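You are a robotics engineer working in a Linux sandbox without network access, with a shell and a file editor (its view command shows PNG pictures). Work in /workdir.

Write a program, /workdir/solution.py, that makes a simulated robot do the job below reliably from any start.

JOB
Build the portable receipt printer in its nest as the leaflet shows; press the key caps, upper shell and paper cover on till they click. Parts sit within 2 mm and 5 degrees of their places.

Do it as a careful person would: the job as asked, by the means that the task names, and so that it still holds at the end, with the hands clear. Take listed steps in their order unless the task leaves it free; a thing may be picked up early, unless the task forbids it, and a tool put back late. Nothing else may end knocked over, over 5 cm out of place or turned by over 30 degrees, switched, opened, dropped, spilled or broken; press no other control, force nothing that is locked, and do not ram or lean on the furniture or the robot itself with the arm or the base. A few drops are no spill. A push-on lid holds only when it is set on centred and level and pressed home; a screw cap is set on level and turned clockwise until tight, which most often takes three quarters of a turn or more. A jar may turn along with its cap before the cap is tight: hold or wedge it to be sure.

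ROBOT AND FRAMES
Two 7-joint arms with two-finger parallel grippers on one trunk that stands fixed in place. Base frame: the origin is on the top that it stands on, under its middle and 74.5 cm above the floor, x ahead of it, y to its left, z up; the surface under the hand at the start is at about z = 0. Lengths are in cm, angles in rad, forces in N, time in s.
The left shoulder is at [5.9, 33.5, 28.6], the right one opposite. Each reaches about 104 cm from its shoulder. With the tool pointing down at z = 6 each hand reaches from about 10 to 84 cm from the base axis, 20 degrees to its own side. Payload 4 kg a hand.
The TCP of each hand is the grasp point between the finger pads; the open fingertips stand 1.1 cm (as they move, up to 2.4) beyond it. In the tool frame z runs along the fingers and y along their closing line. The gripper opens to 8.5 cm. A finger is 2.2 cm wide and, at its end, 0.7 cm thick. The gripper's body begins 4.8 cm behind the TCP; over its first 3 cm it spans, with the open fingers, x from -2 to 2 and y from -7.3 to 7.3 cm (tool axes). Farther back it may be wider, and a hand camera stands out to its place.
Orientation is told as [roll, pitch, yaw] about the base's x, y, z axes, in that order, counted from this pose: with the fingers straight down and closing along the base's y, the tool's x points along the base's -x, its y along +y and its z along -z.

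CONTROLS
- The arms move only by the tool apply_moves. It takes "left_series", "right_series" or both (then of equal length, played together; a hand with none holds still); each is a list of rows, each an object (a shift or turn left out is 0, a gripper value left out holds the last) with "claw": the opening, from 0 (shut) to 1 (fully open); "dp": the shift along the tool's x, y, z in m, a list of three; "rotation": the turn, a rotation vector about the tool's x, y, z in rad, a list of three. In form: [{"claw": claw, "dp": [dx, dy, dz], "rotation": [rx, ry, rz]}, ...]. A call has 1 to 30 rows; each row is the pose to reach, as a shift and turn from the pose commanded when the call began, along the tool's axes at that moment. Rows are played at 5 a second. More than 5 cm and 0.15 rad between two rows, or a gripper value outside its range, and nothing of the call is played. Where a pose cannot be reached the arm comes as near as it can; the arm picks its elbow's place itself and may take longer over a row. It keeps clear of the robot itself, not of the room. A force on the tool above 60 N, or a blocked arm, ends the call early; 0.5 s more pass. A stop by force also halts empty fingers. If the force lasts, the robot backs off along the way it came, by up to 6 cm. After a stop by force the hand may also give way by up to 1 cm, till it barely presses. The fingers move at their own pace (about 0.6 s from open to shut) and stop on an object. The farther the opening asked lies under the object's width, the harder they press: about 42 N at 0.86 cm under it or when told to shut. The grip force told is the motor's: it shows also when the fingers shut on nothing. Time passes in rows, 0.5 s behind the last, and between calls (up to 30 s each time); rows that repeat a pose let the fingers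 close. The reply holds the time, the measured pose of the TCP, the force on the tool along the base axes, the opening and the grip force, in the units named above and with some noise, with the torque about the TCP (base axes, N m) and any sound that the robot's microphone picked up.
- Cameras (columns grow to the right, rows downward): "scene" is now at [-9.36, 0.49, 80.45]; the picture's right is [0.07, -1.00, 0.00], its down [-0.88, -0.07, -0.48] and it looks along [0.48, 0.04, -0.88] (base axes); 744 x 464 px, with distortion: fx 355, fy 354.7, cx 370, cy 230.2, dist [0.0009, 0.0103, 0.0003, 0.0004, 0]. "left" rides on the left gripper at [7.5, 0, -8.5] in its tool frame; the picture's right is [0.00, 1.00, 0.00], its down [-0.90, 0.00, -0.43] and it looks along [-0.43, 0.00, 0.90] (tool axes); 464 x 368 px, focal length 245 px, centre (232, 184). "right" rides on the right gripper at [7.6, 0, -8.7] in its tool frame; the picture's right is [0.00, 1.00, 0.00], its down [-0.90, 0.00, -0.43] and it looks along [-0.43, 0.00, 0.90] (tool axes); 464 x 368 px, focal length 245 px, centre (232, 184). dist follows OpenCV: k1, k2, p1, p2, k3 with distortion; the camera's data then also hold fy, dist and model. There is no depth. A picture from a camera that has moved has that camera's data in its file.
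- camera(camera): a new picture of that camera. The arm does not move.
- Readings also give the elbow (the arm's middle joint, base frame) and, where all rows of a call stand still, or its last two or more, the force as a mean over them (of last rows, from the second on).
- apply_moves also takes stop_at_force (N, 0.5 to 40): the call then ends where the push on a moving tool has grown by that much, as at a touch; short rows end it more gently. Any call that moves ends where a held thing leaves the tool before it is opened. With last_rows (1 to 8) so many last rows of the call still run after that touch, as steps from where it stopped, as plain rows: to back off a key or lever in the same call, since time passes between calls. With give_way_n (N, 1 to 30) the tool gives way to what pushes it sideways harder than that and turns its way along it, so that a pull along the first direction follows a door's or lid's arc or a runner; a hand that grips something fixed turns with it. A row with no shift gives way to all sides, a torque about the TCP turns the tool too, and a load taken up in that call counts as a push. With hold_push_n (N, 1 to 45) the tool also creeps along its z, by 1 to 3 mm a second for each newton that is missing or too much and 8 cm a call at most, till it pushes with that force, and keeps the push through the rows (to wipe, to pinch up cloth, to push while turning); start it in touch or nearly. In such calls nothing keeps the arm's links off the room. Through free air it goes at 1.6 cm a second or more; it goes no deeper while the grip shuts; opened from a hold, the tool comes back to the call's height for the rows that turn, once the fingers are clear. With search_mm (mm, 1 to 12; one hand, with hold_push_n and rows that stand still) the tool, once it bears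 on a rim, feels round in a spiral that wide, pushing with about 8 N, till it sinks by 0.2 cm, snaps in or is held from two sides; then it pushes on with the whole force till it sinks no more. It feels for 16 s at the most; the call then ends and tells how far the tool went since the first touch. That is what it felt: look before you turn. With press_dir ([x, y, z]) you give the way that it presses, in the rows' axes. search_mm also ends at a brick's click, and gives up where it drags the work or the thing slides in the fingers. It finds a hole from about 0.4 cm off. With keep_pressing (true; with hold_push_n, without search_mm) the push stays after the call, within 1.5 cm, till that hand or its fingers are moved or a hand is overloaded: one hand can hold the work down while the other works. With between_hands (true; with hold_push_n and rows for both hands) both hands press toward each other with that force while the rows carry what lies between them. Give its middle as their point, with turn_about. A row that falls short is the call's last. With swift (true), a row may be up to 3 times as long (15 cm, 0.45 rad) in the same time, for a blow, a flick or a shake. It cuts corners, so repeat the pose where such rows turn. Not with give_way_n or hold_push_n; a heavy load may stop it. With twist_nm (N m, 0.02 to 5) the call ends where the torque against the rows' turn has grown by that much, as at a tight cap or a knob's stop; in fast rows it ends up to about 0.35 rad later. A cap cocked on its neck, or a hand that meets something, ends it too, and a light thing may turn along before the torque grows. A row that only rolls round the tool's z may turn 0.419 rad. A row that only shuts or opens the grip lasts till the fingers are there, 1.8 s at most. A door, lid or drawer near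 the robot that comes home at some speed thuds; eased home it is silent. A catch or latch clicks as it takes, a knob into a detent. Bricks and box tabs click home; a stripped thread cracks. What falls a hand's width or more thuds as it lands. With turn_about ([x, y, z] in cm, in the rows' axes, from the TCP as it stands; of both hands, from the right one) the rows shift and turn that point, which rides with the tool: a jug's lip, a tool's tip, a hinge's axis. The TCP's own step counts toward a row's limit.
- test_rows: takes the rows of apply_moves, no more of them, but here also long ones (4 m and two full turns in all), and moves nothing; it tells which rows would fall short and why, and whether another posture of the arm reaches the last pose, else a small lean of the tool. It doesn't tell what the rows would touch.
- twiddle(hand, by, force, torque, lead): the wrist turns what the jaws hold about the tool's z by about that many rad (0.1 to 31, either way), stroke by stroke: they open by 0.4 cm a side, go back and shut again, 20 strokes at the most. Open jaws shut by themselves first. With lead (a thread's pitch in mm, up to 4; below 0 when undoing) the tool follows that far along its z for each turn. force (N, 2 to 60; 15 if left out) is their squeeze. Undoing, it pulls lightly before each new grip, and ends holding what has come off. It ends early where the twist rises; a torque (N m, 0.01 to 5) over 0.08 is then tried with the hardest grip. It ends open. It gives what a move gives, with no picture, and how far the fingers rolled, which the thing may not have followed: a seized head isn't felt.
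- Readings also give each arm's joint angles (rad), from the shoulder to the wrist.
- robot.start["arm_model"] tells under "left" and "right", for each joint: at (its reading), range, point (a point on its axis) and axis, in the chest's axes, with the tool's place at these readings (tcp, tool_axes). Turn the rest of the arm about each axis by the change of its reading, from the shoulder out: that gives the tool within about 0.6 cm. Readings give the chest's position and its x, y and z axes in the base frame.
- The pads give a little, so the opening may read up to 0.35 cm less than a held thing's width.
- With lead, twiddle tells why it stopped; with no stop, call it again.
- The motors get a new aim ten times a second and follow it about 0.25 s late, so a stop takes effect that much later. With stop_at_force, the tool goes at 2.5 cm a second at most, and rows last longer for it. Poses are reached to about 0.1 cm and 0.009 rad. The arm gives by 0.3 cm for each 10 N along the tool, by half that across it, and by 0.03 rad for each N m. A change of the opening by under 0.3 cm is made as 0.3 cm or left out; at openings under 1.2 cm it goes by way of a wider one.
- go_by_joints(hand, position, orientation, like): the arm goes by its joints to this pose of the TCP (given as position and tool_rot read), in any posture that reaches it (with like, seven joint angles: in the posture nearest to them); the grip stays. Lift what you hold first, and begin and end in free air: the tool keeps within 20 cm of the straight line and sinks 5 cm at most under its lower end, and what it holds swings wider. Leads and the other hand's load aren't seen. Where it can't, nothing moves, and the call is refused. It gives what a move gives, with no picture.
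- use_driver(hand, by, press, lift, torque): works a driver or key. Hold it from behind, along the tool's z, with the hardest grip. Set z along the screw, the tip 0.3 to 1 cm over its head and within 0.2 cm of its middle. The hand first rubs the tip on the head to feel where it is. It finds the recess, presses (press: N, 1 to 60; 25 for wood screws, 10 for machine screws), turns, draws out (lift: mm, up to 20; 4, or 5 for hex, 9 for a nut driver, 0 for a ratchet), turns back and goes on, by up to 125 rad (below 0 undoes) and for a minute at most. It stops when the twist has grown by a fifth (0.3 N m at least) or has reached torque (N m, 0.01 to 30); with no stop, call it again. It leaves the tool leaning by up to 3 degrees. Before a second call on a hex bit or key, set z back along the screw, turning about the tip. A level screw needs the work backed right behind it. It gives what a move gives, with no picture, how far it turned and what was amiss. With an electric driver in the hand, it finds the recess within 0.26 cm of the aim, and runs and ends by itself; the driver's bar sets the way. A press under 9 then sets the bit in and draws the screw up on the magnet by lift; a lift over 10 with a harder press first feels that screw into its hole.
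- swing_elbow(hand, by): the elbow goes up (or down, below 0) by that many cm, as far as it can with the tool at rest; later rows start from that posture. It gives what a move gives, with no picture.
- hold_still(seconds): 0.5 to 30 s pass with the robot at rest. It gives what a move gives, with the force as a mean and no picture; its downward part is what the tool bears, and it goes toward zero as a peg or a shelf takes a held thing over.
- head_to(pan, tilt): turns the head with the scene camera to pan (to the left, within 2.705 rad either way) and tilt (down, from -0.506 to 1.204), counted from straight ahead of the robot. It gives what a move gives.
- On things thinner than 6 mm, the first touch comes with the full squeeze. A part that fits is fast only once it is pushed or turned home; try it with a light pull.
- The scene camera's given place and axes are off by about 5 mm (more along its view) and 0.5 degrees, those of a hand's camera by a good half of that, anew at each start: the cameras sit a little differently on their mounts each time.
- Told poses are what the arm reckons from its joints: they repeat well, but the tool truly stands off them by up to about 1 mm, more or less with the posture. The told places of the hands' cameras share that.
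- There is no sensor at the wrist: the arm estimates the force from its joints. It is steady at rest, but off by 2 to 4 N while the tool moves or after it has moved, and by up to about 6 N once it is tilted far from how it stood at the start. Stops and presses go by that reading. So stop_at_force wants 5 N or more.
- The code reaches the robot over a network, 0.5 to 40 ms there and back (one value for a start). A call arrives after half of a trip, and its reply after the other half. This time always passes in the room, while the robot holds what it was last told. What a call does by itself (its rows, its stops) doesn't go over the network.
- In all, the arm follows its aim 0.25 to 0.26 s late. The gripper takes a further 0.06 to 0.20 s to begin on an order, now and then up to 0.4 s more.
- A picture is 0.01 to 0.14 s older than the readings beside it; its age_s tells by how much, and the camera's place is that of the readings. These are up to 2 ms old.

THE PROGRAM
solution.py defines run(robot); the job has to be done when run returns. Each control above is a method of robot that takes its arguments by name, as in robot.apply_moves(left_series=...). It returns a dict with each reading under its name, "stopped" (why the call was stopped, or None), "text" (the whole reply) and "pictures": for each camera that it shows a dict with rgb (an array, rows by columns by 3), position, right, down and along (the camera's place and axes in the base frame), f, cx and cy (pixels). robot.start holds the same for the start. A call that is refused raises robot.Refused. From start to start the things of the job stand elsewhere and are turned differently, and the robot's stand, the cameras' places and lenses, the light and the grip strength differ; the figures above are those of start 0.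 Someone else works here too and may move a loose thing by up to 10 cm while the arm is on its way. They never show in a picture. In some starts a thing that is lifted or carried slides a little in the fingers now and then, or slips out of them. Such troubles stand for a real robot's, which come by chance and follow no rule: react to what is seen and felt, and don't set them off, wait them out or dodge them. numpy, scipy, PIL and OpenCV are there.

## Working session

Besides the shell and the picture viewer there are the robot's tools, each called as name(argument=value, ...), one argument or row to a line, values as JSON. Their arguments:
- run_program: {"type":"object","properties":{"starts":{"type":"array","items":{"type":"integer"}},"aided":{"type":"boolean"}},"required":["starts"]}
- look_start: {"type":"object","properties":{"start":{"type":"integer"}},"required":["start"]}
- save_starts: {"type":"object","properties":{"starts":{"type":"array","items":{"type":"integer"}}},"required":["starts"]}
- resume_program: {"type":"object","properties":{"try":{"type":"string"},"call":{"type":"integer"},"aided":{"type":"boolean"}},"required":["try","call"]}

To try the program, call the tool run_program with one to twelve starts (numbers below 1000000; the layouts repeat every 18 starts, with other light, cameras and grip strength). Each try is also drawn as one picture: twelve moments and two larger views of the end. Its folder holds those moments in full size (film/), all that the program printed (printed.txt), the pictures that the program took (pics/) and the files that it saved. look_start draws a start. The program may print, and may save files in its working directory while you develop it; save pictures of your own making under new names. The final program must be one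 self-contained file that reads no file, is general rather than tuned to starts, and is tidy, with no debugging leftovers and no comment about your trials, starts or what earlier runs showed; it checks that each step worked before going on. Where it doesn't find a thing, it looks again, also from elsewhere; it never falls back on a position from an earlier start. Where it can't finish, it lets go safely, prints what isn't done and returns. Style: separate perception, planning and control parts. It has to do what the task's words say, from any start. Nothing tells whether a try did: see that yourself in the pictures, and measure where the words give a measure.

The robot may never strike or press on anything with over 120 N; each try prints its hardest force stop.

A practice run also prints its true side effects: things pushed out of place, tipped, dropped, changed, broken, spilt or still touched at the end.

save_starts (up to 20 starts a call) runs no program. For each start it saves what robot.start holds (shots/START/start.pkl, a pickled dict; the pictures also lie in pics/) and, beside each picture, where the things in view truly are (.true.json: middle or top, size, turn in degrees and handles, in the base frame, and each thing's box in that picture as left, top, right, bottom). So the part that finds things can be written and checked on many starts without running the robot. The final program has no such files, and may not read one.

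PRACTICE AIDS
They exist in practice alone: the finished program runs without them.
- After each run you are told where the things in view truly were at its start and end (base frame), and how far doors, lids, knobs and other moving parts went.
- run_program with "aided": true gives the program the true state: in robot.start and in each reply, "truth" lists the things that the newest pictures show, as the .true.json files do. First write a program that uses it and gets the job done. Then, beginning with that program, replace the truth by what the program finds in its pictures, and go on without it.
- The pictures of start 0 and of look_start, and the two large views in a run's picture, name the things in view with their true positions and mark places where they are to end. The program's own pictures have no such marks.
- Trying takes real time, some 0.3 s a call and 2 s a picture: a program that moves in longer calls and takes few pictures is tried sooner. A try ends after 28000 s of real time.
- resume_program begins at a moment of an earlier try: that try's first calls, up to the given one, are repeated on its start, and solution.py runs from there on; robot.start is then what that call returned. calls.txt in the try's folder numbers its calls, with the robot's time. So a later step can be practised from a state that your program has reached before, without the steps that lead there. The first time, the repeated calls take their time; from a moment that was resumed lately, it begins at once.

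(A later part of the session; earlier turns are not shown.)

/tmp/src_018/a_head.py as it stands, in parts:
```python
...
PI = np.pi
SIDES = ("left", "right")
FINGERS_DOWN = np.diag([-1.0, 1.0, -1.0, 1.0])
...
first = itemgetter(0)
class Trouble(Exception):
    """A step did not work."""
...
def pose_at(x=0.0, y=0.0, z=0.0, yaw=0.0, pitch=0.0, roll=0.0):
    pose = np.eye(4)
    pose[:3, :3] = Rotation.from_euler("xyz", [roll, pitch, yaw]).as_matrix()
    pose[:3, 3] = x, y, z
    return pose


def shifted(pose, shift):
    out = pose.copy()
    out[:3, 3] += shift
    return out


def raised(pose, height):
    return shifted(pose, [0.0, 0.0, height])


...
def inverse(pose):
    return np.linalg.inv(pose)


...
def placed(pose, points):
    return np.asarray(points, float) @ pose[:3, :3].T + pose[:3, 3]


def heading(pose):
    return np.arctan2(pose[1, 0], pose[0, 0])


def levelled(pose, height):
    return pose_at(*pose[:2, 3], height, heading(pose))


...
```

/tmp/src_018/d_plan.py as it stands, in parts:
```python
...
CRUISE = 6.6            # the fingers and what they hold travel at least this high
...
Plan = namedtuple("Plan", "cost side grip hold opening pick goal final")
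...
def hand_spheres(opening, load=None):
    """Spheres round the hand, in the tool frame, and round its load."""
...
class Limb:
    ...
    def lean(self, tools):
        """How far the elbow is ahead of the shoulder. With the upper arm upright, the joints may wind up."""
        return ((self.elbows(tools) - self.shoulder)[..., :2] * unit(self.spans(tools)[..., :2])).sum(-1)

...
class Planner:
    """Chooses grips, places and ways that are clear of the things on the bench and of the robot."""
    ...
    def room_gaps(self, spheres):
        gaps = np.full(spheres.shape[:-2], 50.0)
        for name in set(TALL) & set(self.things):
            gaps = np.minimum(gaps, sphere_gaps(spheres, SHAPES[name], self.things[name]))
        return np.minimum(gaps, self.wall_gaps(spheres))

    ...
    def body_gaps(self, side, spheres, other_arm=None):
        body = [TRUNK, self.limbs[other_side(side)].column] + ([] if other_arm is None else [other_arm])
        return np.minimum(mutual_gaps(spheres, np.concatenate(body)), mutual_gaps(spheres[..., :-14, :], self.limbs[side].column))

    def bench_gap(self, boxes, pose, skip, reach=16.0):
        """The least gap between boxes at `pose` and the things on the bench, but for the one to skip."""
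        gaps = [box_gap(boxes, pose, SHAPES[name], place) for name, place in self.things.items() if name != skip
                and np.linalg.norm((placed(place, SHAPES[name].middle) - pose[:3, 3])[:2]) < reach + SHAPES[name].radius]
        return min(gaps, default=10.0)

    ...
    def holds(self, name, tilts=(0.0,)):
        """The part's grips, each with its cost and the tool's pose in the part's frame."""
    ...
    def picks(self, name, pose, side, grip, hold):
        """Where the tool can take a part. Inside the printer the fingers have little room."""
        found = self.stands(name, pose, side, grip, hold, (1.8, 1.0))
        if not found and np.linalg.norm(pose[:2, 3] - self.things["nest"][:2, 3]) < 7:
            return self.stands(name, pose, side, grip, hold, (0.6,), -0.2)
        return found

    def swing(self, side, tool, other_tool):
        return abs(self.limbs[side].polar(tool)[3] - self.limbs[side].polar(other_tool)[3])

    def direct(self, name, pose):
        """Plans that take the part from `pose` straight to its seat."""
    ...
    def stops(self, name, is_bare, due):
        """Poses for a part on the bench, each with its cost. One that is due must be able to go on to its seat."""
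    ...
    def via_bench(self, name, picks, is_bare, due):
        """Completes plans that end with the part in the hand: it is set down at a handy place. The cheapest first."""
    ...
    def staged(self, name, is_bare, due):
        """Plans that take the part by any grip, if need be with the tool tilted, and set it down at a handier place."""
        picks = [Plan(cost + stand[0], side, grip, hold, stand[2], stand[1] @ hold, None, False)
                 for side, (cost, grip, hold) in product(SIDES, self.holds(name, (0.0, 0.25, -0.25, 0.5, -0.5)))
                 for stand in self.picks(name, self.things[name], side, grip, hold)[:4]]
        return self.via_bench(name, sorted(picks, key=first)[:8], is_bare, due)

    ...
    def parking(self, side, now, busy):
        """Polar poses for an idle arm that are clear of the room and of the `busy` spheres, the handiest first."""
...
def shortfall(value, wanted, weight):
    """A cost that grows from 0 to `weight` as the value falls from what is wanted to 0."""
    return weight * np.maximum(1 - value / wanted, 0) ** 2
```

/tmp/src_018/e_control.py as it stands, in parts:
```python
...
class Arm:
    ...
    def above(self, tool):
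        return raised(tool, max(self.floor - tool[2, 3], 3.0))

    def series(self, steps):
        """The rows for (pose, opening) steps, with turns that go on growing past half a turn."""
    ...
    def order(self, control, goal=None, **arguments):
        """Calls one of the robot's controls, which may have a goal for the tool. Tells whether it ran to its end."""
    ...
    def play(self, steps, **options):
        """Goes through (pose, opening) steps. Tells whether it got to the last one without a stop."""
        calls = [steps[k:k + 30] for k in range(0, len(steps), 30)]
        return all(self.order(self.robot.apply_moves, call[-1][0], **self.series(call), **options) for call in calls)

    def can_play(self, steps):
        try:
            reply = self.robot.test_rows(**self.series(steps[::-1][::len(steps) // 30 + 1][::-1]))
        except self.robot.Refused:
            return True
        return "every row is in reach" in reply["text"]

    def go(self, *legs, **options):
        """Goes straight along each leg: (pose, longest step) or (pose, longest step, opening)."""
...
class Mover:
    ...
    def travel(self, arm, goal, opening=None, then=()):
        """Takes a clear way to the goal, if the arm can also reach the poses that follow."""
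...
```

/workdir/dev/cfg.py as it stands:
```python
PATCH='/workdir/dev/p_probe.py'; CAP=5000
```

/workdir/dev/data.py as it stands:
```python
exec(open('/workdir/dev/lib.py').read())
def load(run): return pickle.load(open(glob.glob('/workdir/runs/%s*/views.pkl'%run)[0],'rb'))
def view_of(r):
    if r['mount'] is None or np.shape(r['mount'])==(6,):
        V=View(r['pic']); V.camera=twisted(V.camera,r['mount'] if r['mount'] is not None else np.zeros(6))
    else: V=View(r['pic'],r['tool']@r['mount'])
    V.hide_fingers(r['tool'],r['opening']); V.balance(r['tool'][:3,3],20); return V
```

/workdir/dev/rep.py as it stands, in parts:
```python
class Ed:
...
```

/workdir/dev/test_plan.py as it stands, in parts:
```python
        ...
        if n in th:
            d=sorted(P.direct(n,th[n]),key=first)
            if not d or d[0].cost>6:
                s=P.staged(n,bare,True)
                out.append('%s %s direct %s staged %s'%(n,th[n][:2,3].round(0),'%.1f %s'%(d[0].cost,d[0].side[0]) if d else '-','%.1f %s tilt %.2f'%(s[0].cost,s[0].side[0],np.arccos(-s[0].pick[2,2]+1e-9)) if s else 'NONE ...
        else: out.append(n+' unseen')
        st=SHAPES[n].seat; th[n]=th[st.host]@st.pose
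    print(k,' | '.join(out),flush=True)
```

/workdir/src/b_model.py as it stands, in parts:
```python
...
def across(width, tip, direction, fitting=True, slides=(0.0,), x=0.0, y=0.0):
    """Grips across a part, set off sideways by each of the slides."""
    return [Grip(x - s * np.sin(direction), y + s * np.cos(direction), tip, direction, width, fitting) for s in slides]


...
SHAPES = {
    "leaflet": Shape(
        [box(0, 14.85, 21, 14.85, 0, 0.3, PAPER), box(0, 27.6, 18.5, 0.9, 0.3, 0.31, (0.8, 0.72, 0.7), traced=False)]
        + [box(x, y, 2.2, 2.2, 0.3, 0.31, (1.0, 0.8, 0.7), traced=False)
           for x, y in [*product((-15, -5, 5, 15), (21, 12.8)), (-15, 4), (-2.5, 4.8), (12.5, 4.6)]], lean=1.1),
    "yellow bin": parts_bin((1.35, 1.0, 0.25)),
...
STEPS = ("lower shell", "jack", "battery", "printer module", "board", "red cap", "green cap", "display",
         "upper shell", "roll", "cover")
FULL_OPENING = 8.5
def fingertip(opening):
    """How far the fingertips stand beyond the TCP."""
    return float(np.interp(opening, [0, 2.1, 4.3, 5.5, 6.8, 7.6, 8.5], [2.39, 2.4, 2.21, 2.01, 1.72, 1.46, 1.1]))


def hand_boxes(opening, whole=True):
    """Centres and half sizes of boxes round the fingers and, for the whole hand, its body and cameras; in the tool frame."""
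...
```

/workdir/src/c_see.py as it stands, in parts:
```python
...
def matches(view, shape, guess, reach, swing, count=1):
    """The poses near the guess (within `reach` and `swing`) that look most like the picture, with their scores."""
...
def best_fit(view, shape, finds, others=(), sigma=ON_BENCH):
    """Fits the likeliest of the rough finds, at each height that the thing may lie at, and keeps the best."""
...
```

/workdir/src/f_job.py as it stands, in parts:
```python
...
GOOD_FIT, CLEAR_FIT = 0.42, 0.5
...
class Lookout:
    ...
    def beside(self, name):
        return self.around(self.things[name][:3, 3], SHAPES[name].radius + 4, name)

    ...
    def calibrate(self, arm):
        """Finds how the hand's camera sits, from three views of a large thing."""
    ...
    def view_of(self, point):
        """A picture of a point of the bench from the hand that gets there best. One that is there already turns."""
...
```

```bash
cd /workdir; cat > /tmp/e3.py <<'E'
exec(open('/workdir/dev/rep.py').read())
e=Ed('b_model.py')
e.between('# A grip: its place','\n\n\ndef box','''# A grip: its place on the part, the fingertips' height, the closing line's direction and the width held. Seating the
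# part with it has a `risk`, infinite where the fingers have no room; the part is let go `release` above its seat.
Grip = namedtuple("Grip", "x y tip direction width risk release")
NO_ROOM = np.inf
# Where a part goes: on which host, at which pose there, and how far above that it first meets its guides. It is
# pushed on in the grip till it `clicks`, or afterwards at the point `press`.
Seat = namedtuple("Seat", "host pose lead clicks press", defaults=(False, None))''')
e('''def across(width, tip, direction, fitting=True, slides=(0.0,), x=0.0, y=0.0):
    """Grips across a part, set off sideways by each of the slides."""
    return [Grip(x - s * np.sin(direction), y + s * np.cos(direction), tip, direction, width, fitting) for s in slides]
''','''def across(width, tip, direction, risk=0.0, slides=(0.0,), x=0.0, y=0.0, release=0.0):
    """Grips across a part, set off sideways by each of the slides."""
    return [Grip(x - s * np.sin(direction), y + s * np.cos(direction), tip, direction, width, risk, release) for s in slides]
''')
e('across(1.3, 0.3, 0, False,','across(1.3, 0.3, 0, NO_ROOM,')
e('across(4.66, 2.05, PI / 2, y=4.64)','across(4.66, 2.05, PI / 2, 3.0, y=4.64)')
e('across(6.0, -0.35, PI / 2, False)','across(6.0, -0.35, PI / 2, NO_ROOM)')
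e('across(6.7, 0.8, 0, False)','across(6.7, 0.8, 0, NO_ROOM)')
e('''        grips=across(5.7, 2.3, 0) + across(3.0, 1.0, PI / 2, False, slides=(0, 1.2, -1.2)),
        seat=Seat("upper shell", pose_at(0, 4.92, -1.2), 3.85, slide=1.55)),''','''        grips=across(5.7, 2.3, 0, release=1.55) + across(3.0, 1.0, PI / 2, 6.0, slides=(0, 1.2, -1.2), release=2.85),
        seat=Seat("upper shell", pose_at(0, 4.92, -1.2), 3.85)),''')
e('across(5.5, 1.8, PI / 2, False)','across(5.5, 1.75, PI / 2, 6.0)')
e('across(2.0, 0.3, PI / 2, False,','across(2.0, 0.3, PI / 2, NO_ROOM,')
e('across(2.2, 0.3, 0, False)','across(2.2, 0.3, 0, NO_ROOM)')

e=Ed('d_plan.py')
e('''travel at least this high
''','''travel at least this high
POLAR_SCALE = np.array([40.0, 1.0, 1.0, 12.0, 30.0, 30.0])      # how far the hand moves with each part of a polar pose
''')
e('''    """For each set of spheres (rows of x, y, z, radius), the least gap to a thing."""
    outside = np.abs(placed(inverse(place), spheres[..., :3])[..., None, :] - shape.centres) - shape.halves
    return (np.linalg.norm(np.maximum(outside, 0), axis=-1) - spheres[..., 3:]).min((-1, -2))
''','''    """For each set of spheres (rows of x, y, z, radius), the least gap to the box round a thing."""
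    outside = np.abs(placed(inverse(place), spheres[..., :3]) - shape.middle) - shape.half
    return (np.linalg.norm(np.maximum(outside, 0), axis=-1) - spheres[..., 3]).min(-1)
''')
e('''    distances = np.linalg.norm(spheres[..., None, :3] - others[:, :3], axis=-1)
    return (distances - spheres[..., 3:] - others[:, 3]).min((-1, -2))
''','''    distances = cdist(spheres[..., :3].reshape(-1, 3), others[:, :3]) - others[:, 3]
    return (distances.min(1).reshape(spheres.shape[:-1]) - spheres[..., 3]).min(-1)
''')
e('''        self.limbs = {side: Limb(start, side) for side in SIDES}
''','''        self.limbs = {side: Limb(start, side) for side in SIDES}
        self.dice = np.random.default_rng(0)
''')
e('def strain(self, side, tool, opening):','def strain(self, side, tool):')
e('''        spheres = limb.spheres(tools, hand_spheres(opening))
        body, wall''','''        spheres = limb.spheres(tools, OPEN_HAND)
        body, wall''')
e('''class Limb:''','''OPEN_HAND = hand_spheres(FULL_OPENING)


class Limb:''')
e.between('    def holds(self','    def picks(self','''    def holds(self, name, tilts, seating):
        """The part's grips, each with its cost and the tool's pose in the part's frame."""
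        shape = SHAPES[name]
        for (rank, grip), flip, tilt in product(enumerate(shape.grips), (0, PI)[:1 + (shape.fold == 1)], tilts):
            corner = 1.1 * abs(np.sin(tilt))
            clear_below = not seating and grip.width > 2 * shape.half[int(grip.direction > 0)] - 0.4
            height = max(grip.tip, corner + 0.1 - shape.rests[0]) if clear_below else grip.tip + corner
            tip = pose_at(grip.x, grip.y, height, grip.direction - PI / 2 + flip, tilt)
            cost = 0.5 * rank + 5 * abs(tilt) + (grip.risk if seating else 0.0)
            if np.isfinite(cost):
                yield cost, grip, tip @ FINGERS_DOWN @ pose_at(z=-fingertip(grip.width))

    def stands(self, name, pose, side, grip, hold, spares, least=0.2):
        """Where the tool can hold a part that lies at `pose`: (cost, the part's pose, opening), the cheapest first."""
        found = []
        for turn in SHAPES[name].turns:
            tool = pose @ turn @ hold
            if placed(tool, [(x, 0, fingertip(grip.width)) for x in (-1.1, 1.1)])[:, 2].min() < 0.04:
                continue
            strain = self.strain(side, tool)
            for spare in spares if np.isfinite(strain) else ():
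                opening = min(grip.width + spare, FULL_OPENING)
                gap = self.bench_gap(hand_boxes(opening), tool, name)
                if gap > least:
                    found.append((strain + shortfall(gap, 0.9, 2.5) + 0.6 * (spares[0] - spare), pose @ turn, opening))
        return sorted(found, key=first)

    def seat_of(self, name):
        seat = SHAPES[name].seat
        return self.things[seat.host] @ seat.pose

    def seatings(self, name):
        """For each hold with which a hand can seat the part: the plans that lack only the pick. Upright holds if possible."""
        found = []
        for tilts in ((0.0,), (0.2, -0.2, 0.35, -0.35)):
            for side, (cost, grip, hold) in product(SIDES, self.holds(name, tilts, True)):
                puts = self.stands(name, raised(self.seat_of(name), grip.release), side, grip, hold, (0.5,), -0.1)
                found += [[Plan(cost + put[0], side, grip, hold, None, None, put[1], True) for put in puts[:8]]] if puts else []
            if any(plans[0].cost < 5 for plans in found):
                break
        return found

''')
e.between('    def direct(self','    def free_spots','''    def direct(self, name, pose, seatings):
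        """Plans that take the part from `pose` straight to its seat."""
        plans = []
        for puts in seatings:
            side, grip, hold = puts[0][1:4]
            for (cost, part, opening), put in product(self.picks(name, pose, side, grip, hold)[:12], puts):
                cost += put.cost + 0.15 * self.swing(side, part @ hold, put.goal @ hold)
                plans.append(put._replace(cost=cost, opening=opening, pick=part @ hold))
        return plans

''')
e('''    def stops(self, name, is_bare, due):
        """Poses for a part on the bench, each with its cost. One that is due must be able to go on to its seat."""''','''    def stops(self, name, is_bare, seatings):
        """Poses for a part on the bench, each with its cost. Given seatings, it must be able to go on to its seat."""''')
e('self.direct(name, pose)), default=np.inf) if due else 0.0','self.direct(name, pose, seatings)), default=np.inf) if seatings else 0.0')
e('def via_bench(self, name, picks, is_bare, due):','def via_bench(self, name, picks, is_bare, seatings=()):')
e('self.stops(name, is_bare, due) if picks','self.stops(name, is_bare, seatings) if picks')
e('def staged(self, name, is_bare, due):','def staged(self, name, is_bare, seatings):')
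e('self.holds(name, (0.0, 0.25, -0.25, 0.5, -0.5)))','self.holds(name, (0.0, 0.25, -0.25, 0.5, -0.5), False))')
e('sorted(picks, key=first)[:8], is_bare, due)','sorted(picks, key=first)[:8], is_bare, seatings)')
e('limb.spheres(tool, hand_spheres(FULL_OPENING)))','limb.spheres(tool, OPEN_HAND))')
e('self.strain(side, tool, FULL_OPENING)','self.strain(side, tool)')
e('limb.spheres(limb.tools(polar), hand_spheres(FULL_OPENING))','limb.spheres(limb.tools(polar), OPEN_HAND)')
e.between('    def ways(self','    def parking(self','''    def detours(self, ends, floor, count=400):
        """Polar poses to go by between two ends, those that make the shortest way first."""
        between = ends[0] + self.dice.random((count, 1)) * (ends[1] - ends[0])
        anywhere = between.copy()
        anywhere[:, :4] = self.dice.uniform([ends[:, 0].min() - 0.4, 22, floor, 0.6],
                                            [ends[:, 0].max() + 0.4, 62, floor + 25, 2 * PI - 0.6], (count, 4))
        points = np.choose(self.dice.choice(4, (count, 6), p=[0.2, 0.2, 0.2, 0.4]), [*ends, between, anywhere])
        return points[np.argsort(polar_distance(points, ends[0]) + polar_distance(points, ends[1]))]

    def ways(self, side, start, goal, hand, floor, other_arm):
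        """Clear ways between two polar poses, as tool poses, with the TCP above `floor` between them; short ones first."""
        limb, ends = self.limbs[side], np.array([start, goal])
        ends[:, 2] = np.maximum(ends[:, 2], floor)

        def margins(tools):
            spheres = limb.spheres(tools, hand)
            return np.array([limb.slack(tools), limb.lean(tools) - 7, self.body_gaps(side, spheres, other_arm) - 3.0,
                             self.room_gaps(spheres) - 2.5])

        anchors = limb.tools([start, goal, *ends])
        tightest = margins(anchors)[:, None] - 0.3

        def clear(polar):
            """Near its ends, a way may be as tight as they are."""
            tools = limb.tools(polar)
            allowed = (tightest + 0.08 * cdist(tools[:, :2, 3], anchors[:, :2, 3])).min(-1)
            return (margins(tools) >= np.minimum(allowed, 0)).all(0)

        def joins(a, b):
            return clear(np.linspace(a, b, int(polar_distance(a, b) / 2.5) + 2)).all()

        if joins(*ends):
            yield limb.rows([start, *ends, goal])
        trees, points = [[[end]] for end in ends], self.detours(ends, floor)
        for point in points[clear(points)]:
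            routes = []
            for tree in trees:
                nearest = sorted(tree[1:], key=lambda route: polar_distance(route[-1], point))[:2]
                for route in islice((route for route in [tree[0], *nearest] if joins(route[-1], point)), 1):
                    tree.append([*route, point])
                    routes.append(route)
            if len(routes) == 2:
                yield limb.rows([start, *routes[0], point, *routes[1][::-1], goal])

''')
e('''def other_side(side):''','''def polar_distance(a, b):
    return np.linalg.norm((a - b) * POLAR_SCALE, axis=-1)


def other_side(side):''')
e=Ed('a_head.py')
e('from scipy.spatial.transform','from scipy.spatial.distance import cdist\nfrom scipy.spatial.transform')

e=Ed('e_control.py')
e('''        lowest = placed(self.load.pose, SHAPES[self.load.name].corners)[:, 2].max() if self.load else 0.0
        return CRUISE + max(fingertip(0), lowest)
''','''        corners = placed(self.load.pose, SHAPES[self.load.name].corners) if self.load else np.zeros((1, 3))
        return CRUISE + max(fingertip(0), -(corners @ self.tool[2, :3]).min())
''')
e.between('    def can_play(self','    def go(self','''    def try_out(self, steps):
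        """Whether the arm can go through the steps, and whether it can reach the last one at all."""
        try:
            text = self.robot.test_rows(**self.series(steps[::-1][::len(steps) // 30 + 1][::-1]))["text"]
        except self.robot.Refused:
            return True, True
        return "every row is in reach" in text, "no clear posture" not in text

''')
e('''        rows = self.series([(self.aim, None)] * (2 if options else 6))
        self.order(self.robot.apply_moves, **rows, hold_push_n=force, **options)
''','''        """Presses straight down."""
        rows = self.series([(self.aim, None)] * (2 if options else 6))
        self.order(self.robot.apply_moves, **rows, hold_push_n=force, press_dir=(-self.aim[2, :3]).tolist(), **options)
''')
e('''            for way in islice(ways, 0, 9, 2):
                if arm.can_play([(tool, opening) for tool in (*way, *then)]):
                    return arm.play([(tool, opening) for tool in (*way, way[-1])])
''','''            for way in islice(ways, 0, 30, 5):
                playable, reachable = arm.try_out([(tool, opening) for tool in (*way, *then)])
                if playable:
                    return arm.play([(tool, opening) for tool in (*way, way[-1])])
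                if not reachable:
                    break
''')
e('arm.limb.tools(sweep), hand_spheres(FULL_OPENING))','arm.limb.tools(sweep), OPEN_HAND)')
e('''        return any(self.travel(arm, arm.limb.tools(polar)[0]) for polar in self.planner.parking(arm.side, arm.polar, busy)[:8])
''','''        return any(polar_distance(polar, arm.polar) < 3 or self.travel(arm, arm.limb.tools(polar)[0])
                   for polar in self.planner.parking(arm.side, arm.polar, busy)[:8])
''')

e=Ed('f_job.py')
e('''        if seat.slide:
            top''','''        if seat.lead > shape.top:       # sunk in a bay, it shows no edges but only its bright top
            top''')
e('''        plans = self.planner.direct(name, self.things[name]) if due else []
        if min(map(cost, plans), default=np.inf) > 9:
            plans += [plan._replace(cost=plan.cost + 4) for plan in self.planner.staged(name, self.lookout.is_bare, due)]
''','''        seatings = self.planner.seatings(name) if due else []
        plans = self.planner.direct(name, self.things[name], seatings)
        if min(map(cost, plans), default=np.inf) > 8 and (seatings or not due):
            plans += [plan._replace(cost=plan.cost + 4) for plan in self.planner.staged(name, self.lookout.is_bare, seatings)]
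''')
e('''        plans = (self.planner.via_bench(name, held, self.lookout.is_bare, name == STEPS[len(self.seated)])
                 or self.planner.via_bench(name, held, self.lookout.is_bare, False))
''','''        seatings = self.planner.seatings(name) if name == STEPS[len(self.seated)] else []
        plans = (self.planner.via_bench(name, held, self.lookout.is_bare, seatings)
                 or self.planner.via_bench(name, held, self.lookout.is_bare))
''')
e('''        name, pose, _ = arm.load
        shape = SHAPES[name]
        put = self.planner.seat_of(name) @ turn @ inverse(pose)
''','''        name, pose, grip = arm.load
        shape, turn = SHAPES[name], raised(turn, grip.release)
        put = self.planner.seat_of(name) @ turn @ inverse(pose)
''')
e('arm.above(put) @ pose_at(x=-np.clip(1.3 * (ahead - 1.3), 0, 6)), put)','arm.above(put @ pose_at(x=-np.clip(1.3 * (ahead - 1.3), 0, 6))), put)')
e('''        seat, clicks = SHAPES[arm.load.name].seat, arm.clicks
        gate, slack = seat.lead - seat.slide,''','''        seat, release, clicks = SHAPES[arm.load.name].seat, arm.load.grip.release, arm.clicks
        gate, slack = seat.lead - release,''')
e('0 if seat.slide else -0.6','0 if release else -0.6')
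e('''        tool = shifted(arm.aim, spot + [0, 0, fingertip(0)] - arm.aim[:3, 3])
''','''        tips = placed(arm.aim, [(x, 0, fingertip(0)) for x in (-1.1, 1.1)])
        tool = shifted(arm.aim, spot - [*tips.mean(0)[:2], tips[:, 2].min()])
''')
e('''turn, clicks = inverse(self.planner.seat_of(name)) @ plan.goal, arm.clicks''','''turn, clicks = pose_at(yaw=heading(plan.goal) - heading(self.planner.seat_of(name))), arm.clicks''')
e('''            self.calibrate(arm)
        for name in STEPS:''','''            self.calibrate(arm)
        if not any("nest" in self.sure or self.inspect_nest() for _ in range(4)):
            raise Trouble("the nest can't be made out")
        for name in STEPS:''')
e('''    def settle(self, name, pose):''','''    def inspect_nest(self):
        shape, guess = SHAPES["nest"], self.things["nest"]
        view = self.view_of(guess[:3, 3])
        found = view and best_fit(view, shape, matches(view, shape, guess, 2.5, 0.2), self.beside("nest"))
        if found and found.quality > CLEAR_FIT:
            self.settle("nest", levelled(found.pose, 0.0))
        return "nest" in self.sure

    def settle(self, name, pose):''')
E
python3 /tmp/e3.py; : > dev/cfg.py; bash dev/mk.sh; cat dev/lib.py | head -8; python3 - <<'E'
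s=open('/workdir/dev/test_plan.py').read()
s=s.replace("d=sorted(P.direct(n,th[n]),key=first)","t0=time.time(); se=P.seatings(n); d=sorted(P.direct(n,th[n],se),key=first)")
s=s.replace("s=P.staged(n,bare,True)","s=P.staged(n,bare,se) if se else []")
s=s.replace("out.append('%s %s direct %s staged %s'%(n,th[n][:2,3].round(0),'%.1f %s'%(d[0].cost,d[0].side[0]) if d else '-','%.1f %s tilt %.2f'%(s[0].cost,s[0].side[0],np.arccos(-s[0].pick[2,2]+1e-9)) if s else 'NONE'))",
"""f=lambda p:'%.1f %s w%.1f t%.2f'%(p.cost,p.side[0],p.grip.width,np.arccos(min(1,-p.hold[2,2])))
                out.append('%s %s seat %s direct %s staged %s %.0fs'%(n,th[n][:2,3].round(0),f(min((p[0] for p in se),key=first)) if se else 'NONE',f(d[0]) if d else '-',f(s[0]) if s else 'NONE',time.time()-t0))""")
s=s.replace("' | '.join(out)","'\\n    '.join(out)")
open('/workdir/dev/test_plan.py','w').write(s)
E
(python3 dev/test_plan.py 0 1 2 3 4 5 6 7 8 > /tmp/tp1.txt &  python3 dev/test_plan.py 9 10 11 12 13 14 15 16 17 > /tmp/tp2.txt; wait); cat /tmp/tp1.txt /tmp/tp2.txt
```

```text
1980 solution.py
import pickle,json,glob,time,sys
for _f in sorted(glob.glob('/workdir/src/[a-f]_*.py')): exec(compile(open(_f).read(),_f,'exec'))
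np.set_printoptions(precision=3,suppress=True,linewidth=150)
NAMES={'grey lower shell':'lower shell','blue battery pack':'battery','charging jack':'jack','yellow-labelled printer module':'printer module','green control board':'board','display module':'display','white paper roll':'roll','green key cap':'green cap','red key cap':'red cap','orange upper shell':'upper shell','smoked paper cover':'cover','leaflet':'leaflet','roll cradle':'cradle','black parts bin':'black bin','yellow parts bin':'yellow bin','board rest':'board rest','nest':'nest'}
def true_pose(t):
    n=NAMES[t['name']]; c=t['centre']; y=np.radians(t['yaw']); sh=SHAPES[n]
    if n=='leaflet': return pose_at(c[0],c[1],0,y)@pose_at(0,-9.5,0,roll=sh.lean)
    return sh.lying(c[0],c[1],y,(1.4 if c[2]>1.5 else 0) if n=='board' else max(0,round(c[2]-1.5,1)) if n=='roll' else 0)
0 battery [11. 24.] seat 2.3 l w3.7 t0.00 direct 6.4 r w3.7 t0.00 staged 5.4 r w3.7 t0.25 1s
    green cap [ 11. -27.] seat 1.1 l w1.3 t0.00 direct - staged 4.7 l w1.3 t0.50 3s
1 
2 
3 red cap [17. -9.] seat 1.0 r w1.3 t0.00 direct - staged 4.0 r w1.3 t0.00 4s
    roll [ 18. -37.] seat 1.9 r w5.7 t0.00 direct - staged 5.5 r w5.7 t0.50 1s
4 jack [15. 32.] seat 2.5 l w1.3 t0.00 direct - staged 6.4 r w2.2 t0.25 1s
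5 jack [11.  1.] seat 2.7 r w1.3 t0.00 direct - staged 5.7 l w1.3 t0.25 0s
    printer module [ -7. -12.] seat 13.0 r w5.5 t0.35 direct 15.7 r w5.5 t0.20 staged 15.3 r w7.1 t0.00 0s
    red cap [ 4. 60.] seat 2.9 r w1.3 t0.00 direct - staged 3.8 l w1.3 t0.00 2s
    green cap [-1. 31.] seat 2.4 r w1.3 t0.00 direct - staged 7.6 r w1.3 t0.25 2s
    display [15. 35.] seat 2.9 r w3.4 t0.00 direct - staged 6.1 r w3.4 t0.25 0s
    upper shell [35. 44.] seat 9.0 r w4.7 t0.35 direct - staged 10.0 l w6.5 t0.00 0s
    roll [ 9. 63.] seat 13.7 r w3.0 t0.35 direct - staged 14.6 l w5.7 t0.00 0s
    cover [25. 62.] seat 6.8 r w5.2 t0.35 direct - staged 7.7 l w7.0 t0.00 0s
6 display [ 28. -14.] seat 1.9 l w3.4 t0.00 direct - staged 3.5 l w2.0 t0.00 0s
7 display [10.  3.] seat 1.8 l w3.4 t0.00 direct - staged 5.5 l w2.0 t0.25 0s
8 printer module [ 7. 22.] seat 0.3 l w7.1 t0.00 direct 12.1 r w5.5 t0.00 staged 4.9 r w5.5 t0.25 1s
    display [ 49. -24.] seat 1.9 l w3.4 t0.00 direct - staged 5.7 r w3.4 t0.25 0s
9 battery [22. 44.] seat 2.2 l w3.7 t0.00 direct - staged 5.0 l w3.7 t0.25 1s
    printer module [26. 36.] seat 0.3 l w7.1 t0.00 direct - staged 2.9 r w7.1 t0.25 1s
10 
11 
12 display [32.  9.] seat 1.9 l w3.4 t0.00 direct - staged 5.5 l w3.4 t0.25 1s
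13 
14 battery [33. 40.] seat NONE direct - staged NONE 0s
    roll [35.  1.] seat 1.9 l w5.7 t0.00 direct - staged NONE 0s
15 
16 display [ 16. -14.] seat 1.9 r w3.4 t0.00 direct - staged 5.5 l w2.0 t0.00 1s
17 battery [24. 41.] seat 2.3 l w3.7 t0.00 direct - staged 4.8 r w3.7 t0.25 1s
    printer module [13.  3.] seat 0.3 l w7.1 t0.00 direct 10.1 r w5.5 t0.00 staged 3.5 l w5.5 t0.00 1s
```

```bash
cd /workdir; cat > /tmp/g.py <<'E'
exec(open('/workdir/dev/test_plan.py').read().split("if __name__")[0])
ST=pickle.load(open('/workdir/runs/018_start152/state_180.pkl','rb')); th=ST['things']; P=Planner(ST['start'],th)
n='green cap'; L=P.limbs['left']; R=P.limbs['right']
other=R.spheres(pose_at(17.6,-62.8,13,2.43)@FINGERS_DOWN,hand_spheres(8.5))
best={}
for p in sorted(P.direct(n,th[n],P.seatings(n)),key=first): best.setdefault((p.side,p.pick.tobytes()),p)
start=np.array([2.395,32.137,12.87,2.678,0,0])
for p in list(best.values())[:8]:
    t=time.process_time(); w=list(islice(P.ways('left',start,L.polar(raised(p.pick,6.2)),OPEN_HAND,9,other),1)); t1=time.process_time()-t
    t=time.process_time(); w2=list(islice(P.ways('left',start,L.polar(raised(p.pick,6.2)),OPEN_HAND,9,other),30))
    print('%.1f'%p.cost,'%.2fs'%t1,[len(x) for x in w],[len(x) for x in w2[::5]],'%.2fs'%(time.process_time()-t))
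print(np.array([t[:3,3] for t in w[0]]).round(0)[::2].T) if w else 0
E
python3 /tmp/g.py
```

```text
3.3 0.32s [44] [45, 51, 57, 52, 45, 53] 0.58s
3.3 0.37s [32] [33, 46, 49, 33, 52, 33] 0.61s
3.4 0.36s [51] [49, 51, 57, 53, 54, 51] 0.75s
3.8 0.34s [42] [52, 96, 73, 103, 54, 89] 0.60s
4.5 0.41s [33] [35, 46, 36, 36, 55, 43] 0.49s
6.5 0.55s [54] [53, 92, 102, 56, 133, 94] 0.66s
[[-16. -13. -10.  -6.  -2.   2.   6.  10.  14.  18.  21.  25.  28.  31.  33.  35.  37.  38.  38.  41.  41.  38.  34.  28.  21.  13.   4.]
 [ 56.  59.  61.  63.  64.  65.  65.  65.  64.  63.  61.  59.  56.  53.  50.  47.  43.  39.  35.  26.  17.   8.   0.  -7. -13. -17. -19.]
 [ 13.  13.  13.  13.  13.  13.  12.  12.  12.  12.  12.  12.  12.  12.  12.  12.  12.  12.  12.  12.  12.  12.  12.  12.  12.  12.  12.]]
```

run_program(
  starts=[167,169,172,175,178,165,171,174,176,170],
  aided=true,
)

```text
start 167: the program ran to its end; ended at 439 s after 201 calls; force stops 0; side effects: none; picture: runs/022_start167/film.png
truly, at the start (base frame, cm): grey lower shell middle [32.4, 14.3, 1.4], turned -50.0 degrees; blue battery pack middle [15.0, -7.6, 1.0], turned 10.0 degrees; charging jack middle [11.0, 1.4, 0.6], turned -175.0 degrees; yellow-labelled printer module middle [-7.2, -11.6, 1.6], turned -177.0 degrees; green control board middle [-0.4, 19.4, 1.9], turned 94.0 degrees; display module middle [15.2, 35.4, 0.6], turned 75.0 degrees; white paper roll middle [9.3, 63.1, 1.5], turned -134.0 degrees; green key cap middle [-1.2, 30.8, 0.6], turned 56.0 degrees; red key cap middle [3.8, 60.2, 0.6], turned -27.0 degrees; orange upper shell middle [34.7, 43.8, 1.3], turned -124.0 degrees; smoked paper cover middle [24.8, 62.2, 0.6], turned -7.0 degrees
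truly, at the end (base frame, cm): blue battery pack middle [15.0, -7.6, 1.0], turned 10.0 degrees; charging jack middle [11.0, 1.4, 0.6], turned -175.0 degrees; green control board middle [-0.4, 19.4, 1.9], turned 94.0 degrees; display module middle [15.2, 35.4, 0.6], turned 75.0 degrees; white paper roll middle [9.3, 63.1, 1.5], turned -134.0 degrees; green key cap middle [-1.2, 30.8, 0.6], turned 56.0 degrees; red key cap middle [3.8, 60.2, 0.6], turned -27.0 degrees; orange upper shell middle [34.7, 43.8, 1.3], turned -124.0 degrees; smoked paper cover middle [24.8, 62.2, 0.6], turned -7.0 degrees; roll cradle middle [13.2, 51.0, 0.6], turned 90.0 degrees; black parts bin middle [-20.8, 74.0, 3.8], turned 90.0 degrees; leaflet middle [-17.3, 25.1, 13.3], turned 88.0 degrees
Stopped: no hand can get at the jack. Not mounted: jack, battery, printer module, board, red cap, green cap, display, upper shell, roll, cover.

start 169: the program ran to its end; ended at 840 s after 230 calls; force stops 0; side effects: none; picture: runs/022_start169/film.png
truly, at the start (base frame, cm): grey lower shell middle [34.5, 19.7, 1.4], turned -119.0 degrees; blue battery pack middle [52.2, 19.8, 1.0], turned 43.0 degrees; charging jack middle [35.8, -1.0, 0.6], turned -108.0 degrees; yellow-labelled printer module middle [45.9, 30.7, 1.6], turned 142.0 degrees; green control board middle [42.0, 7.1, 1.9], turned -133.0 degrees; display module middle [10.5, 2.7, 0.6], turned -133.0 degrees; white paper roll middle [4.8, 8.5, 1.5], turned 133.0 degrees; green key cap middle [14.4, -12.8, 0.6], turned 156.0 degrees; red key cap middle [30.1, -0.9, 0.6], turned -135.0 degrees; orange upper shell middle [-12.7, -7.4, 1.3], turned 64.0 degrees; smoked paper cover middle [15.8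, -5.0, 0.6], turned -45.0 degrees; leaflet middle [42.0, -16.4, 13.3], turned -136.0 degrees; yellow parts bin middle [84.0, 19.2, 3.8], turned -135.0 degrees
truly, at the end (base frame, cm): grey lower shell middle [23.2, 6.5, 2.2], turned -135.0 degrees; blue battery pack middle [52.2, 19.8, 1.0], turned 43.0 degrees; charging jack middle [20.7, 11.0, 2.0], turned -137.0 degrees; yellow-labelled printer module middle [45.9, 30.7, 1.6], turned 142.0 degrees; green control board middle [42.0, 7.1, 1.9], turned -133.0 degrees; display module middle [10.5, 2.7, 0.6], turned -133.0 degrees; white paper roll middle [4.8, 8.5, 1.5], turned 133.0 degrees; green key cap middle [14.4, -12.8, 0.6], turned 156.0 degrees; red key cap middle [30.1, -0.9, 0.6], turned -135.0 degrees; orange upper shell middle [-12.7, -7.4, 1.3], turned 64.0 degrees; smoked paper cover middle [15.8, -5.0, 0.6], turned -45.0 degrees; roll cradle middle [4.1, -12.6, 0.6], turned -135.0 degrees
Stopped: no hand can get at the jack. Not mounted: jack, battery, printer module, board, red cap, green cap, display, upper shell, roll, cover.

start 172: the program ran to its end; ended at 396 s after 242 calls; force stops 0; side effects: none; picture: runs/022_start172/film.png
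truly, at the start (base frame, cm): grey lower shell middle [12.8, 2.7, 1.4], turned 174.0 degrees; blue battery pack middle [3.5, 21.3, 1.0], turned -139.0 degrees; charging jack middle [32.5, 18.3, 0.6], turned 32.0 degrees; yellow-labelled printer module middle [37.6, 36.0, 1.6], turned 179.0 degrees; green control board middle [45.3, 15.8, 1.9], turned -123.0 degrees; display module middle [29.2, -32.1, 0.6], turned 142.0 degrees; white paper roll middle [33.0, -12.8, 1.5], turned -156.0 degrees; green key cap middle [44.3, -18.5, 0.6], turned 137.0 degrees; red key cap middle [44.4, -36.9, 0.6], turned 116.0 degrees; orange upper shell middle [17.9, -17.1, 1.3], turned -8.0 degrees; smoked paper cover middle [44.9, 5.4, 0.6], turned -23.0 degrees; leaflet middle [63.2, -1.3, 13.3], turned -91.0 degrees; roll cradle middle [31.8, -26.0, 0.6], turned -90.0 degrees; board rest middle [45.3, 15.8, 0.7], turned -123.0 degrees
truly, at the end (base frame, cm): grey lower shell middle [31.8, 1.0, 2.2], turned -90.0 degrees; yellow-labelled printer module middle [36.0, 0.9, 2.7], turned 90.0 degrees; green control board middle [29.8, 1.0, 3.6], turned -90.0 degrees; display module middle [30.9, 1.0, 3.9], turned 90.0 degrees; white paper roll middle [36.7, 1.0, 2.9], turned -90.0 degrees; green key cap middle [28.3, 3.2, 4.2], turned -177.0 degrees; red key cap middle [28.3, -1.2, 4.2], turned -176.0 degrees; orange upper shell middle [31.8, 1.0, 3.9], turned -90.0 degrees; smoked paper cover middle [36.5, 1.0, 5.2], turned -90.0 degrees; board rest middle [45.3, 15.8, 0.7], turned -123.0 degrees; yellow parts bin middle [65.8, 53.0, 3.8], turned -90.0 degrees

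start 175: the program ran to its end; ended at 412 s after 247 calls; force stops 0; side effects: none; picture: runs/022_start175/film.png
truly, at the start (base frame, cm): grey lower shell middle [28.6, 20.1, 1.4], turned -115.0 degrees; blue battery pack middle [9.9, 17.9, 1.0], turned 65.0 degrees; charging jack middle [46.9, 4.1, 0.6], turned 100.0 degrees; yellow-labelled printer module middle [53.6, 35.2, 1.6], turned 168.0 degrees; green control board middle [46.2, 21.7, 1.9], turned -93.0 degrees; display module middle [47.8, -27.1, 0.6], turned 173.0 degrees; white paper roll middle [38.4, -35.1, 1.5], turned 171.0 degrees; green key cap middle [41.1, 8.0, 0.6], turned 108.0 degrees; red key cap middle [14.4, -6.8, 0.6], turned -140.0 degrees; orange upper shell middle [31.2, -10.6, 1.3], turned 88.0 degrees; smoked paper cover middle [12.5, 1.1, 0.6], turned 4.0 degrees; leaflet middle [61.3, 1.9, 13.3], turned -92.0 degrees; board rest middle [46.2, 21.7, 0.7], turned -93.0 degrees; roll cradle middle [31.8, -26.0, 0.6], turned -90.0 degrees
truly, at the end (base frame, cm): grey lower shell middle [31.8, 1.0, 2.2], turned -90.0 degrees; charging jack middle [25.8, 1.1, 1.6], turned -180.0 degrees; yellow-labelled printer module middle [36.0, 1.0, 2.7], turned 90.0 degrees; green control board middle [29.8, 1.0, 3.6], turned -90.0 degrees; display module middle [30.9, 1.1, 3.9], turned -90.0 degrees; white paper roll middle [36.7, 1.0, 2.9], turned -90.0 degrees; green key cap middle [28.3, 3.3, 4.2], turned 152.0 degrees; red key cap middle [28.3, -1.1, 4.2], turned 152.0 degrees; orange upper shell middle [31.8, 1.0, 3.9], turned -90.0 degrees; smoked paper cover middle [36.5, 1.0, 5.2], turned -90.0 degrees; board rest middle [46.2, 21.7, 0.7], turned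 -93.0 degrees; roll cradle middle [31.8, -26.0, 0.6], turned -90.0 degrees; black parts bin middle [65.8, -49.0, 3.8], turned -90.0 degrees; yellow parts bin middle [65.8, 53.0, 3.8], turned -90.0 degrees; leaflet middle [61.3, 1.9, 13.3], turned -92.0 degrees

start 178: the program ran to its end; ended at 443 s after 265 calls; force stops 0; side effects: none; picture: runs/022_start178/film.png
truly, at the start (base frame, cm): grey lower shell middle [17.9, 4.6, 1.4], turned 5.0 degrees; blue battery pack middle [38.7, 3.3, 1.0], turned -113.0 degrees; charging jack middle [25.6, 13.5, 0.6], turned -122.0 degrees; yellow-labelled printer module middle [13.0, 22.3, 1.6], turned 115.0 degrees; green control board middle [38.8, 15.4, 1.9], turned -78.0 degrees; display module middle [15.8, -13.8, 0.6], turned -96.0 degrees; white paper roll middle [18.5, -10.5, 1.5], turned -88.0 degrees; green key cap middle [41.7, -34.8, 0.6], turned 127.0 degrees; red key cap middle [28.0, -17.0, 0.6], turned 92.0 degrees; orange upper shell middle [40.7, -23.2, 1.3], turned -177.0 degrees; smoked paper cover middle [25.7, -25.4, 0.6], turned 45.0 degrees; roll cradle middle [31.8, -36.0, 0.6], turned -90.0 degrees; leaflet middle [62.1, -10.2, 13.3], turned -91.0 degrees; black parts bin middle [65.8, -59.0, 3.8], turned -90.0 degrees
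truly, at the end (base frame, cm): grey lower shell middle [31.8, -9.0, 2.2], turned -90.0 degrees; yellow-labelled printer module middle [36.1, -9.0, 2.7], turned 89.0 degrees; green control board middle [29.7, -9.0, 3.6], turned -90.0 degrees; display module middle [30.8, -9.0, 3.9], turned -90.0 degrees; white paper roll middle [36.8, -9.0, 2.9], turned -91.0 degrees; green key cap middle [28.2, -6.8, 4.2], turned 172.0 degrees; red key cap middle [28.2, -11.2, 4.2], turned 93.0 degrees; orange upper shell middle [31.8, -9.0, 3.9], turned -90.0 degrees; smoked paper cover middle [36.4, -9.0, 5.2], turned 90.0 degrees; board rest middle [38.8, 15.4, 0.7], turned -78.0 degrees; yellow parts bin middle [65.8, 43.0, 3.8], turned -90.0 degrees

start 165: the program ran to its end; ended at 535 s after 308 calls; force stops 0; side effects: none; picture: runs/022_start165/film.png
truly, at the start (base frame, cm): grey lower shell middle [22.8, 10.5, 1.4], turned 101.0 degrees; blue battery pack middle [16.3, 26.3, 1.0], turned 115.0 degrees; charging jack middle [21.6, 34.4, 0.6], turned -82.0 degrees; yellow-labelled printer module middle [41.8, 33.3, 1.6], turned 149.0 degrees; green control board middle [38.3, 10.5, 1.9], turned -93.0 degrees; display module middle [39.3, -8.3, 0.6], turned 163.0 degrees; white paper roll middle [17.8, -37.3, 1.5], turned 78.0 degrees; green key cap middle [0.0, -13.3, 0.6], turned 83.0 degrees; red key cap middle [17.3, -9.1, 0.6], turned 48.0 degrees; orange upper shell middle [26.6, -17.3, 1.3], turned -86.0 degrees; smoked paper cover middle [42.7, -32.8, 0.6], turned 63.0 degrees; leaflet middle [57.4, 2.8, 13.3], turned -91.0 degrees; black parts bin middle [60.8, -54.0, 3.8], turned -90.0 degrees; roll cradle middle [26.8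, -31.0, 0.6], turned -90.0 degrees
truly, at the end (base frame, cm): grey lower shell middle [26.8, -4.0, 2.2], turned -90.0 degrees; yellow-labelled printer module middle [31.2, -4.1, 2.7], turned 90.0 degrees; green control board middle [24.7, -4.1, 3.6], turned -90.0 degrees; display module middle [25.8, -4.1, 3.9], turned 91.0 degrees; white paper roll middle [31.8, -4.2, 2.9], turned 90.0 degrees; green key cap middle [23.2, -1.9, 4.2], turned 59.0 degrees; red key cap middle [23.2, -6.3, 4.2], turned 123.0 degrees; orange upper shell middle [26.8, -4.0, 3.9], turned -90.0 degrees; smoked paper cover middle [31.5, -4.0, 5.2], turned 90.0 degrees; roll cradle middle [26.8, -31.0, 0.6], turned -90.0 degrees; yellow parts bin middle [60.8, 48.0, 3.8], turned -90.0 degrees; black parts bin middle [60.8, -54.0, 3.8], turned -90.0 degrees

start 171: the program ran to its end; ended at 432 s after 278 calls; force stops 0; side effects: none; picture: runs/022_start171/film.png
truly, at the start (base frame, cm): grey lower shell middle [28.1, 24.6, 1.4], turned -84.0 degrees; blue battery pack middle [21.8, 44.0, 1.0], turned 172.0 degrees; charging jack middle [16.3, 19.4, 0.6], turned -54.0 degrees; yellow-labelled printer module middle [26.2, 36.1, 1.6], turned 172.0 degrees; green control board middle [45.2, 29.8, 1.9], turned -105.0 degrees; display module middle [26.3, -19.0, 0.6], turned -125.0 degrees; white paper roll middle [15.2, 5.4, 1.5], turned 121.0 degrees; green key cap middle [23.6, -9.0, 0.6], turned 145.0 degrees; red key cap middle [24.9, 2.2, 0.6], turned 64.0 degrees; orange upper shell middle [38.8, -4.1, 1.3], turned 112.0 degrees; smoked paper cover middle [45.9, -20.4, 0.6], turned -128.0 degrees; leaflet middle [61.2, 12.1, 13.3], turned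 -89.0 degrees; roll cradle middle [31.8, -16.0, 0.6], turned -90.0 degrees; black parts bin middle [65.8, -39.0, 3.8], turned -90.0 degrees
truly, at the end (base frame, cm): grey lower shell middle [31.8, 11.1, 2.2], turned -90.0 degrees; yellow-labelled printer module middle [35.9, 11.0, 2.7], turned 90.0 degrees; green control board middle [29.6, 11.0, 3.6], turned -90.0 degrees; display module middle [30.7, 11.0, 3.9], turned -90.0 degrees; white paper roll middle [36.6, 11.0, 2.9], turned 90.0 degrees; green key cap middle [28.1, 13.2, 4.2], turned 168.0 degrees; red key cap middle [28.1, 8.8, 4.2], turned 63.0 degrees; orange upper shell middle [31.8, 11.1, 3.9], turned -90.0 degrees; smoked paper cover middle [36.4, 11.1, 5.2], turned -90.0 degrees; board rest middle [45.2, 29.8, 0.7], turned -105.0 degrees; yellow parts bin middle [65.8, 63.0, 3.8], turned -90.0 degrees

start 174: the program ran to its end; ended at 648 s after 331 calls; force stops 0; side effects: none; picture: runs/022_start174/film.png
truly, at the start (base frame, cm): grey lower shell middle [29.0, 33.4, 1.4], turned 0.0 degrees; blue battery pack middle [13.4, 8.6, 1.0], turned 111.0 degrees; charging jack middle [53.5, 33.0, 0.6], turned 65.0 degrees; yellow-labelled printer module middle [41.7, 25.6, 1.6], turned -18.0 degrees; green control board middle [41.6, 10.2, 1.9], turned -58.0 degrees; display module middle [32.4, 8.7, 0.6], turned 3.0 degrees; white paper roll middle [48.7, 6.2, 1.5], turned 128.0 degrees; green key cap middle [14.9, 1.8, 0.6], turned 132.0 degrees; red key cap middle [43.1, -10.2, 0.6], turned -2.0 degrees; orange upper shell middle [30.1, -14.6, 1.3], turned -90.0 degrees; smoked paper cover middle [43.8, -28.1, 0.6], turned -1.0 degrees; leaflet middle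 [62.9, -0.6, 13.3], turned -88.0 degrees; roll cradle middle [31.8, -26.0, 0.6], turned -90.0 degrees; yellow parts bin middle [65.8, 53.0, 3.8], turned -90.0 degrees
truly, at the end (base frame, cm): grey lower shell middle [31.8, 1.1, 2.2], turned -90.0 degrees; yellow-labelled printer module middle [36.1, 1.0, 2.7], turned 90.0 degrees; green control board middle [29.7, 1.0, 3.6], turned -90.0 degrees; display module middle [30.8, 1.0, 3.9], turned -90.0 degrees; white paper roll middle [36.7, 0.9, 2.9], turned 90.0 degrees; green key cap middle [28.2, 3.2, 4.2], turned -138.0 degrees; red key cap middle [28.2, -1.2, 4.2], turned -94.0 degrees; orange upper shell middle [31.8, 1.1, 3.9], turned -90.0 degrees; smoked paper cover middle [36.4, 1.1, 5.2], turned 90.0 degrees; board rest middle [41.6, 10.2, 0.7], turned -58.0 degrees; roll cradle middle [31.8, -26.0, 0.6], turned -90.0 degrees; black parts bin middle [65.8, -49.0, 3.8], turned -90.0 degrees; yellow parts bin middle [65.8, 53.0, 3.8], turned -90.0 degrees; leaflet middle [62.9, -0.6, 13.3], turned -88.0 degrees

start 176: the program ran to its end; ended at 400 s after 262 calls; force stops 0; side effects: none; picture: runs/022_start176/film.png
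truly, at the start (base frame, cm): grey lower shell middle [23.7, 15.5, 1.4], turned -96.0 degrees; blue battery pack middle [33.1, 40.0, 1.0], turned 87.0 degrees; charging jack middle [25.9, 24.0, 0.6], turned 132.0 degrees; yellow-labelled printer module middle [46.3, 28.0, 1.6], turned 171.0 degrees; green control board middle [44.3, 10.3, 1.9], turned -83.0 degrees; display module middle [39.7, -21.6, 0.6], turned -116.0 degrees; white paper roll middle [34.8, 0.6, 2.3], turned 16.0 degrees; green key cap middle [24.8, -15.3, 0.6], turned 152.0 degrees; red key cap middle [46.7, 0.5, 0.6], turned -43.0 degrees; orange upper shell middle [39.7, -9.7, 1.3], turned -88.0 degrees; smoked paper cover middle [18.7, -29.9, 0.6], turned -118.0 degrees; leaflet middle [61.8, -2.5, 13.3], turned -93.0 degrees; roll cradle middle [31.8, -26.0, 0.6], turned -90.0 degrees; yellow parts bin middle [65.8, 53.0, 3.8], turned -90.0 degrees
truly, at the end (base frame, cm): grey lower shell middle [31.8, 1.0, 2.2], turned -90.0 degrees; yellow-labelled printer module middle [36.0, 1.0, 2.7], turned 90.0 degrees; green control board middle [29.7, 1.0, 3.6], turned -90.0 degrees; display module middle [30.8, 1.0, 3.9], turned -90.0 degrees; white paper roll middle [36.6, 1.0, 2.9], turned 90.0 degrees; green key cap middle [28.1, 3.2, 4.2], turned -178.0 degrees; red key cap middle [28.2, -1.2, 4.2], turned -133.0 degrees; orange upper shell middle [31.8, 1.0, 3.9], turned -90.0 degrees; smoked paper cover middle [36.4, 1.0, 5.2], turned -90.0 degrees; board rest middle [44.3, 10.3, 0.7], turned -83.0 degrees; yellow parts bin middle [65.8, 53.0, 3.8], turned -90.0 degrees; leaflet middle [61.8, -2.5, 13.3], turned -93.0 degrees

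start 170: the program ran to its end; ended at 495 s after 283 calls; force stops 0; side effects: none; picture: runs/022_start170/film.png
truly, at the start (base frame, cm): grey lower shell middle [22.4, 21.9, 1.4], turned 75.0 degrees; blue battery pack middle [36.0, 29.0, 1.0], turned 83.0 degrees; charging jack middle [30.7, 34.6, 0.6], turned 158.0 degrees; yellow-labelled printer module middle [6.8, 21.5, 1.6], turned -78.0 degrees; green control board middle [35.7, 9.5, 1.9], turned -106.0 degrees; display module middle [48.6, -23.6, 0.6], turned 12.0 degrees; white paper roll middle [30.4, -33.1, 1.5], turned 44.0 degrees; green key cap middle [2.9, -21.8, 0.6], turned -63.0 degrees; red key cap middle [29.1, -6.0, 0.6], turned -177.0 degrees; orange upper shell middle [21.6, -15.2, 1.3], turned 82.0 degrees; smoked paper cover middle [0.9, -14.2, 0.6], turned -112.0 degrees; leaflet middle [51.7, 1.2, 13.3], turned -88.0 degrees; yellow parts bin middle [55.8, 53.0, 3.8], turned -90.0 degrees; roll cradle middle [21.8, -26.0, 0.6], turned -90.0 degrees
truly, at the end (base frame, cm): grey lower shell middle [21.8, 1.0, 2.2], turned -90.0 degrees; yellow-labelled printer module middle [26.0, 1.1, 2.7], turned 90.0 degrees; green control board middle [19.6, 1.0, 3.6], turned -90.0 degrees; display module middle [20.7, 1.0, 3.9], turned 90.0 degrees; white paper roll middle [26.7, 1.1, 2.9], turned 90.0 degrees; green key cap middle [18.1, 3.2, 4.2], turned 73.0 degrees; red key cap middle [18.1, -1.2, 4.2], turned -176.0 degrees; orange upper shell middle [21.8, 1.0, 3.9], turned -90.0 degrees; smoked paper cover middle [26.4, 1.1, 5.2], turned -90.0 degrees; yellow parts bin middle [55.8, 53.0, 3.8], turned -90.0 degrees; board rest middle [35.7, 9.5, 0.7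], turned -106.0 degrees; leaflet middle [51.7, 1.2, 13.3], turned -88.0 degrees
```

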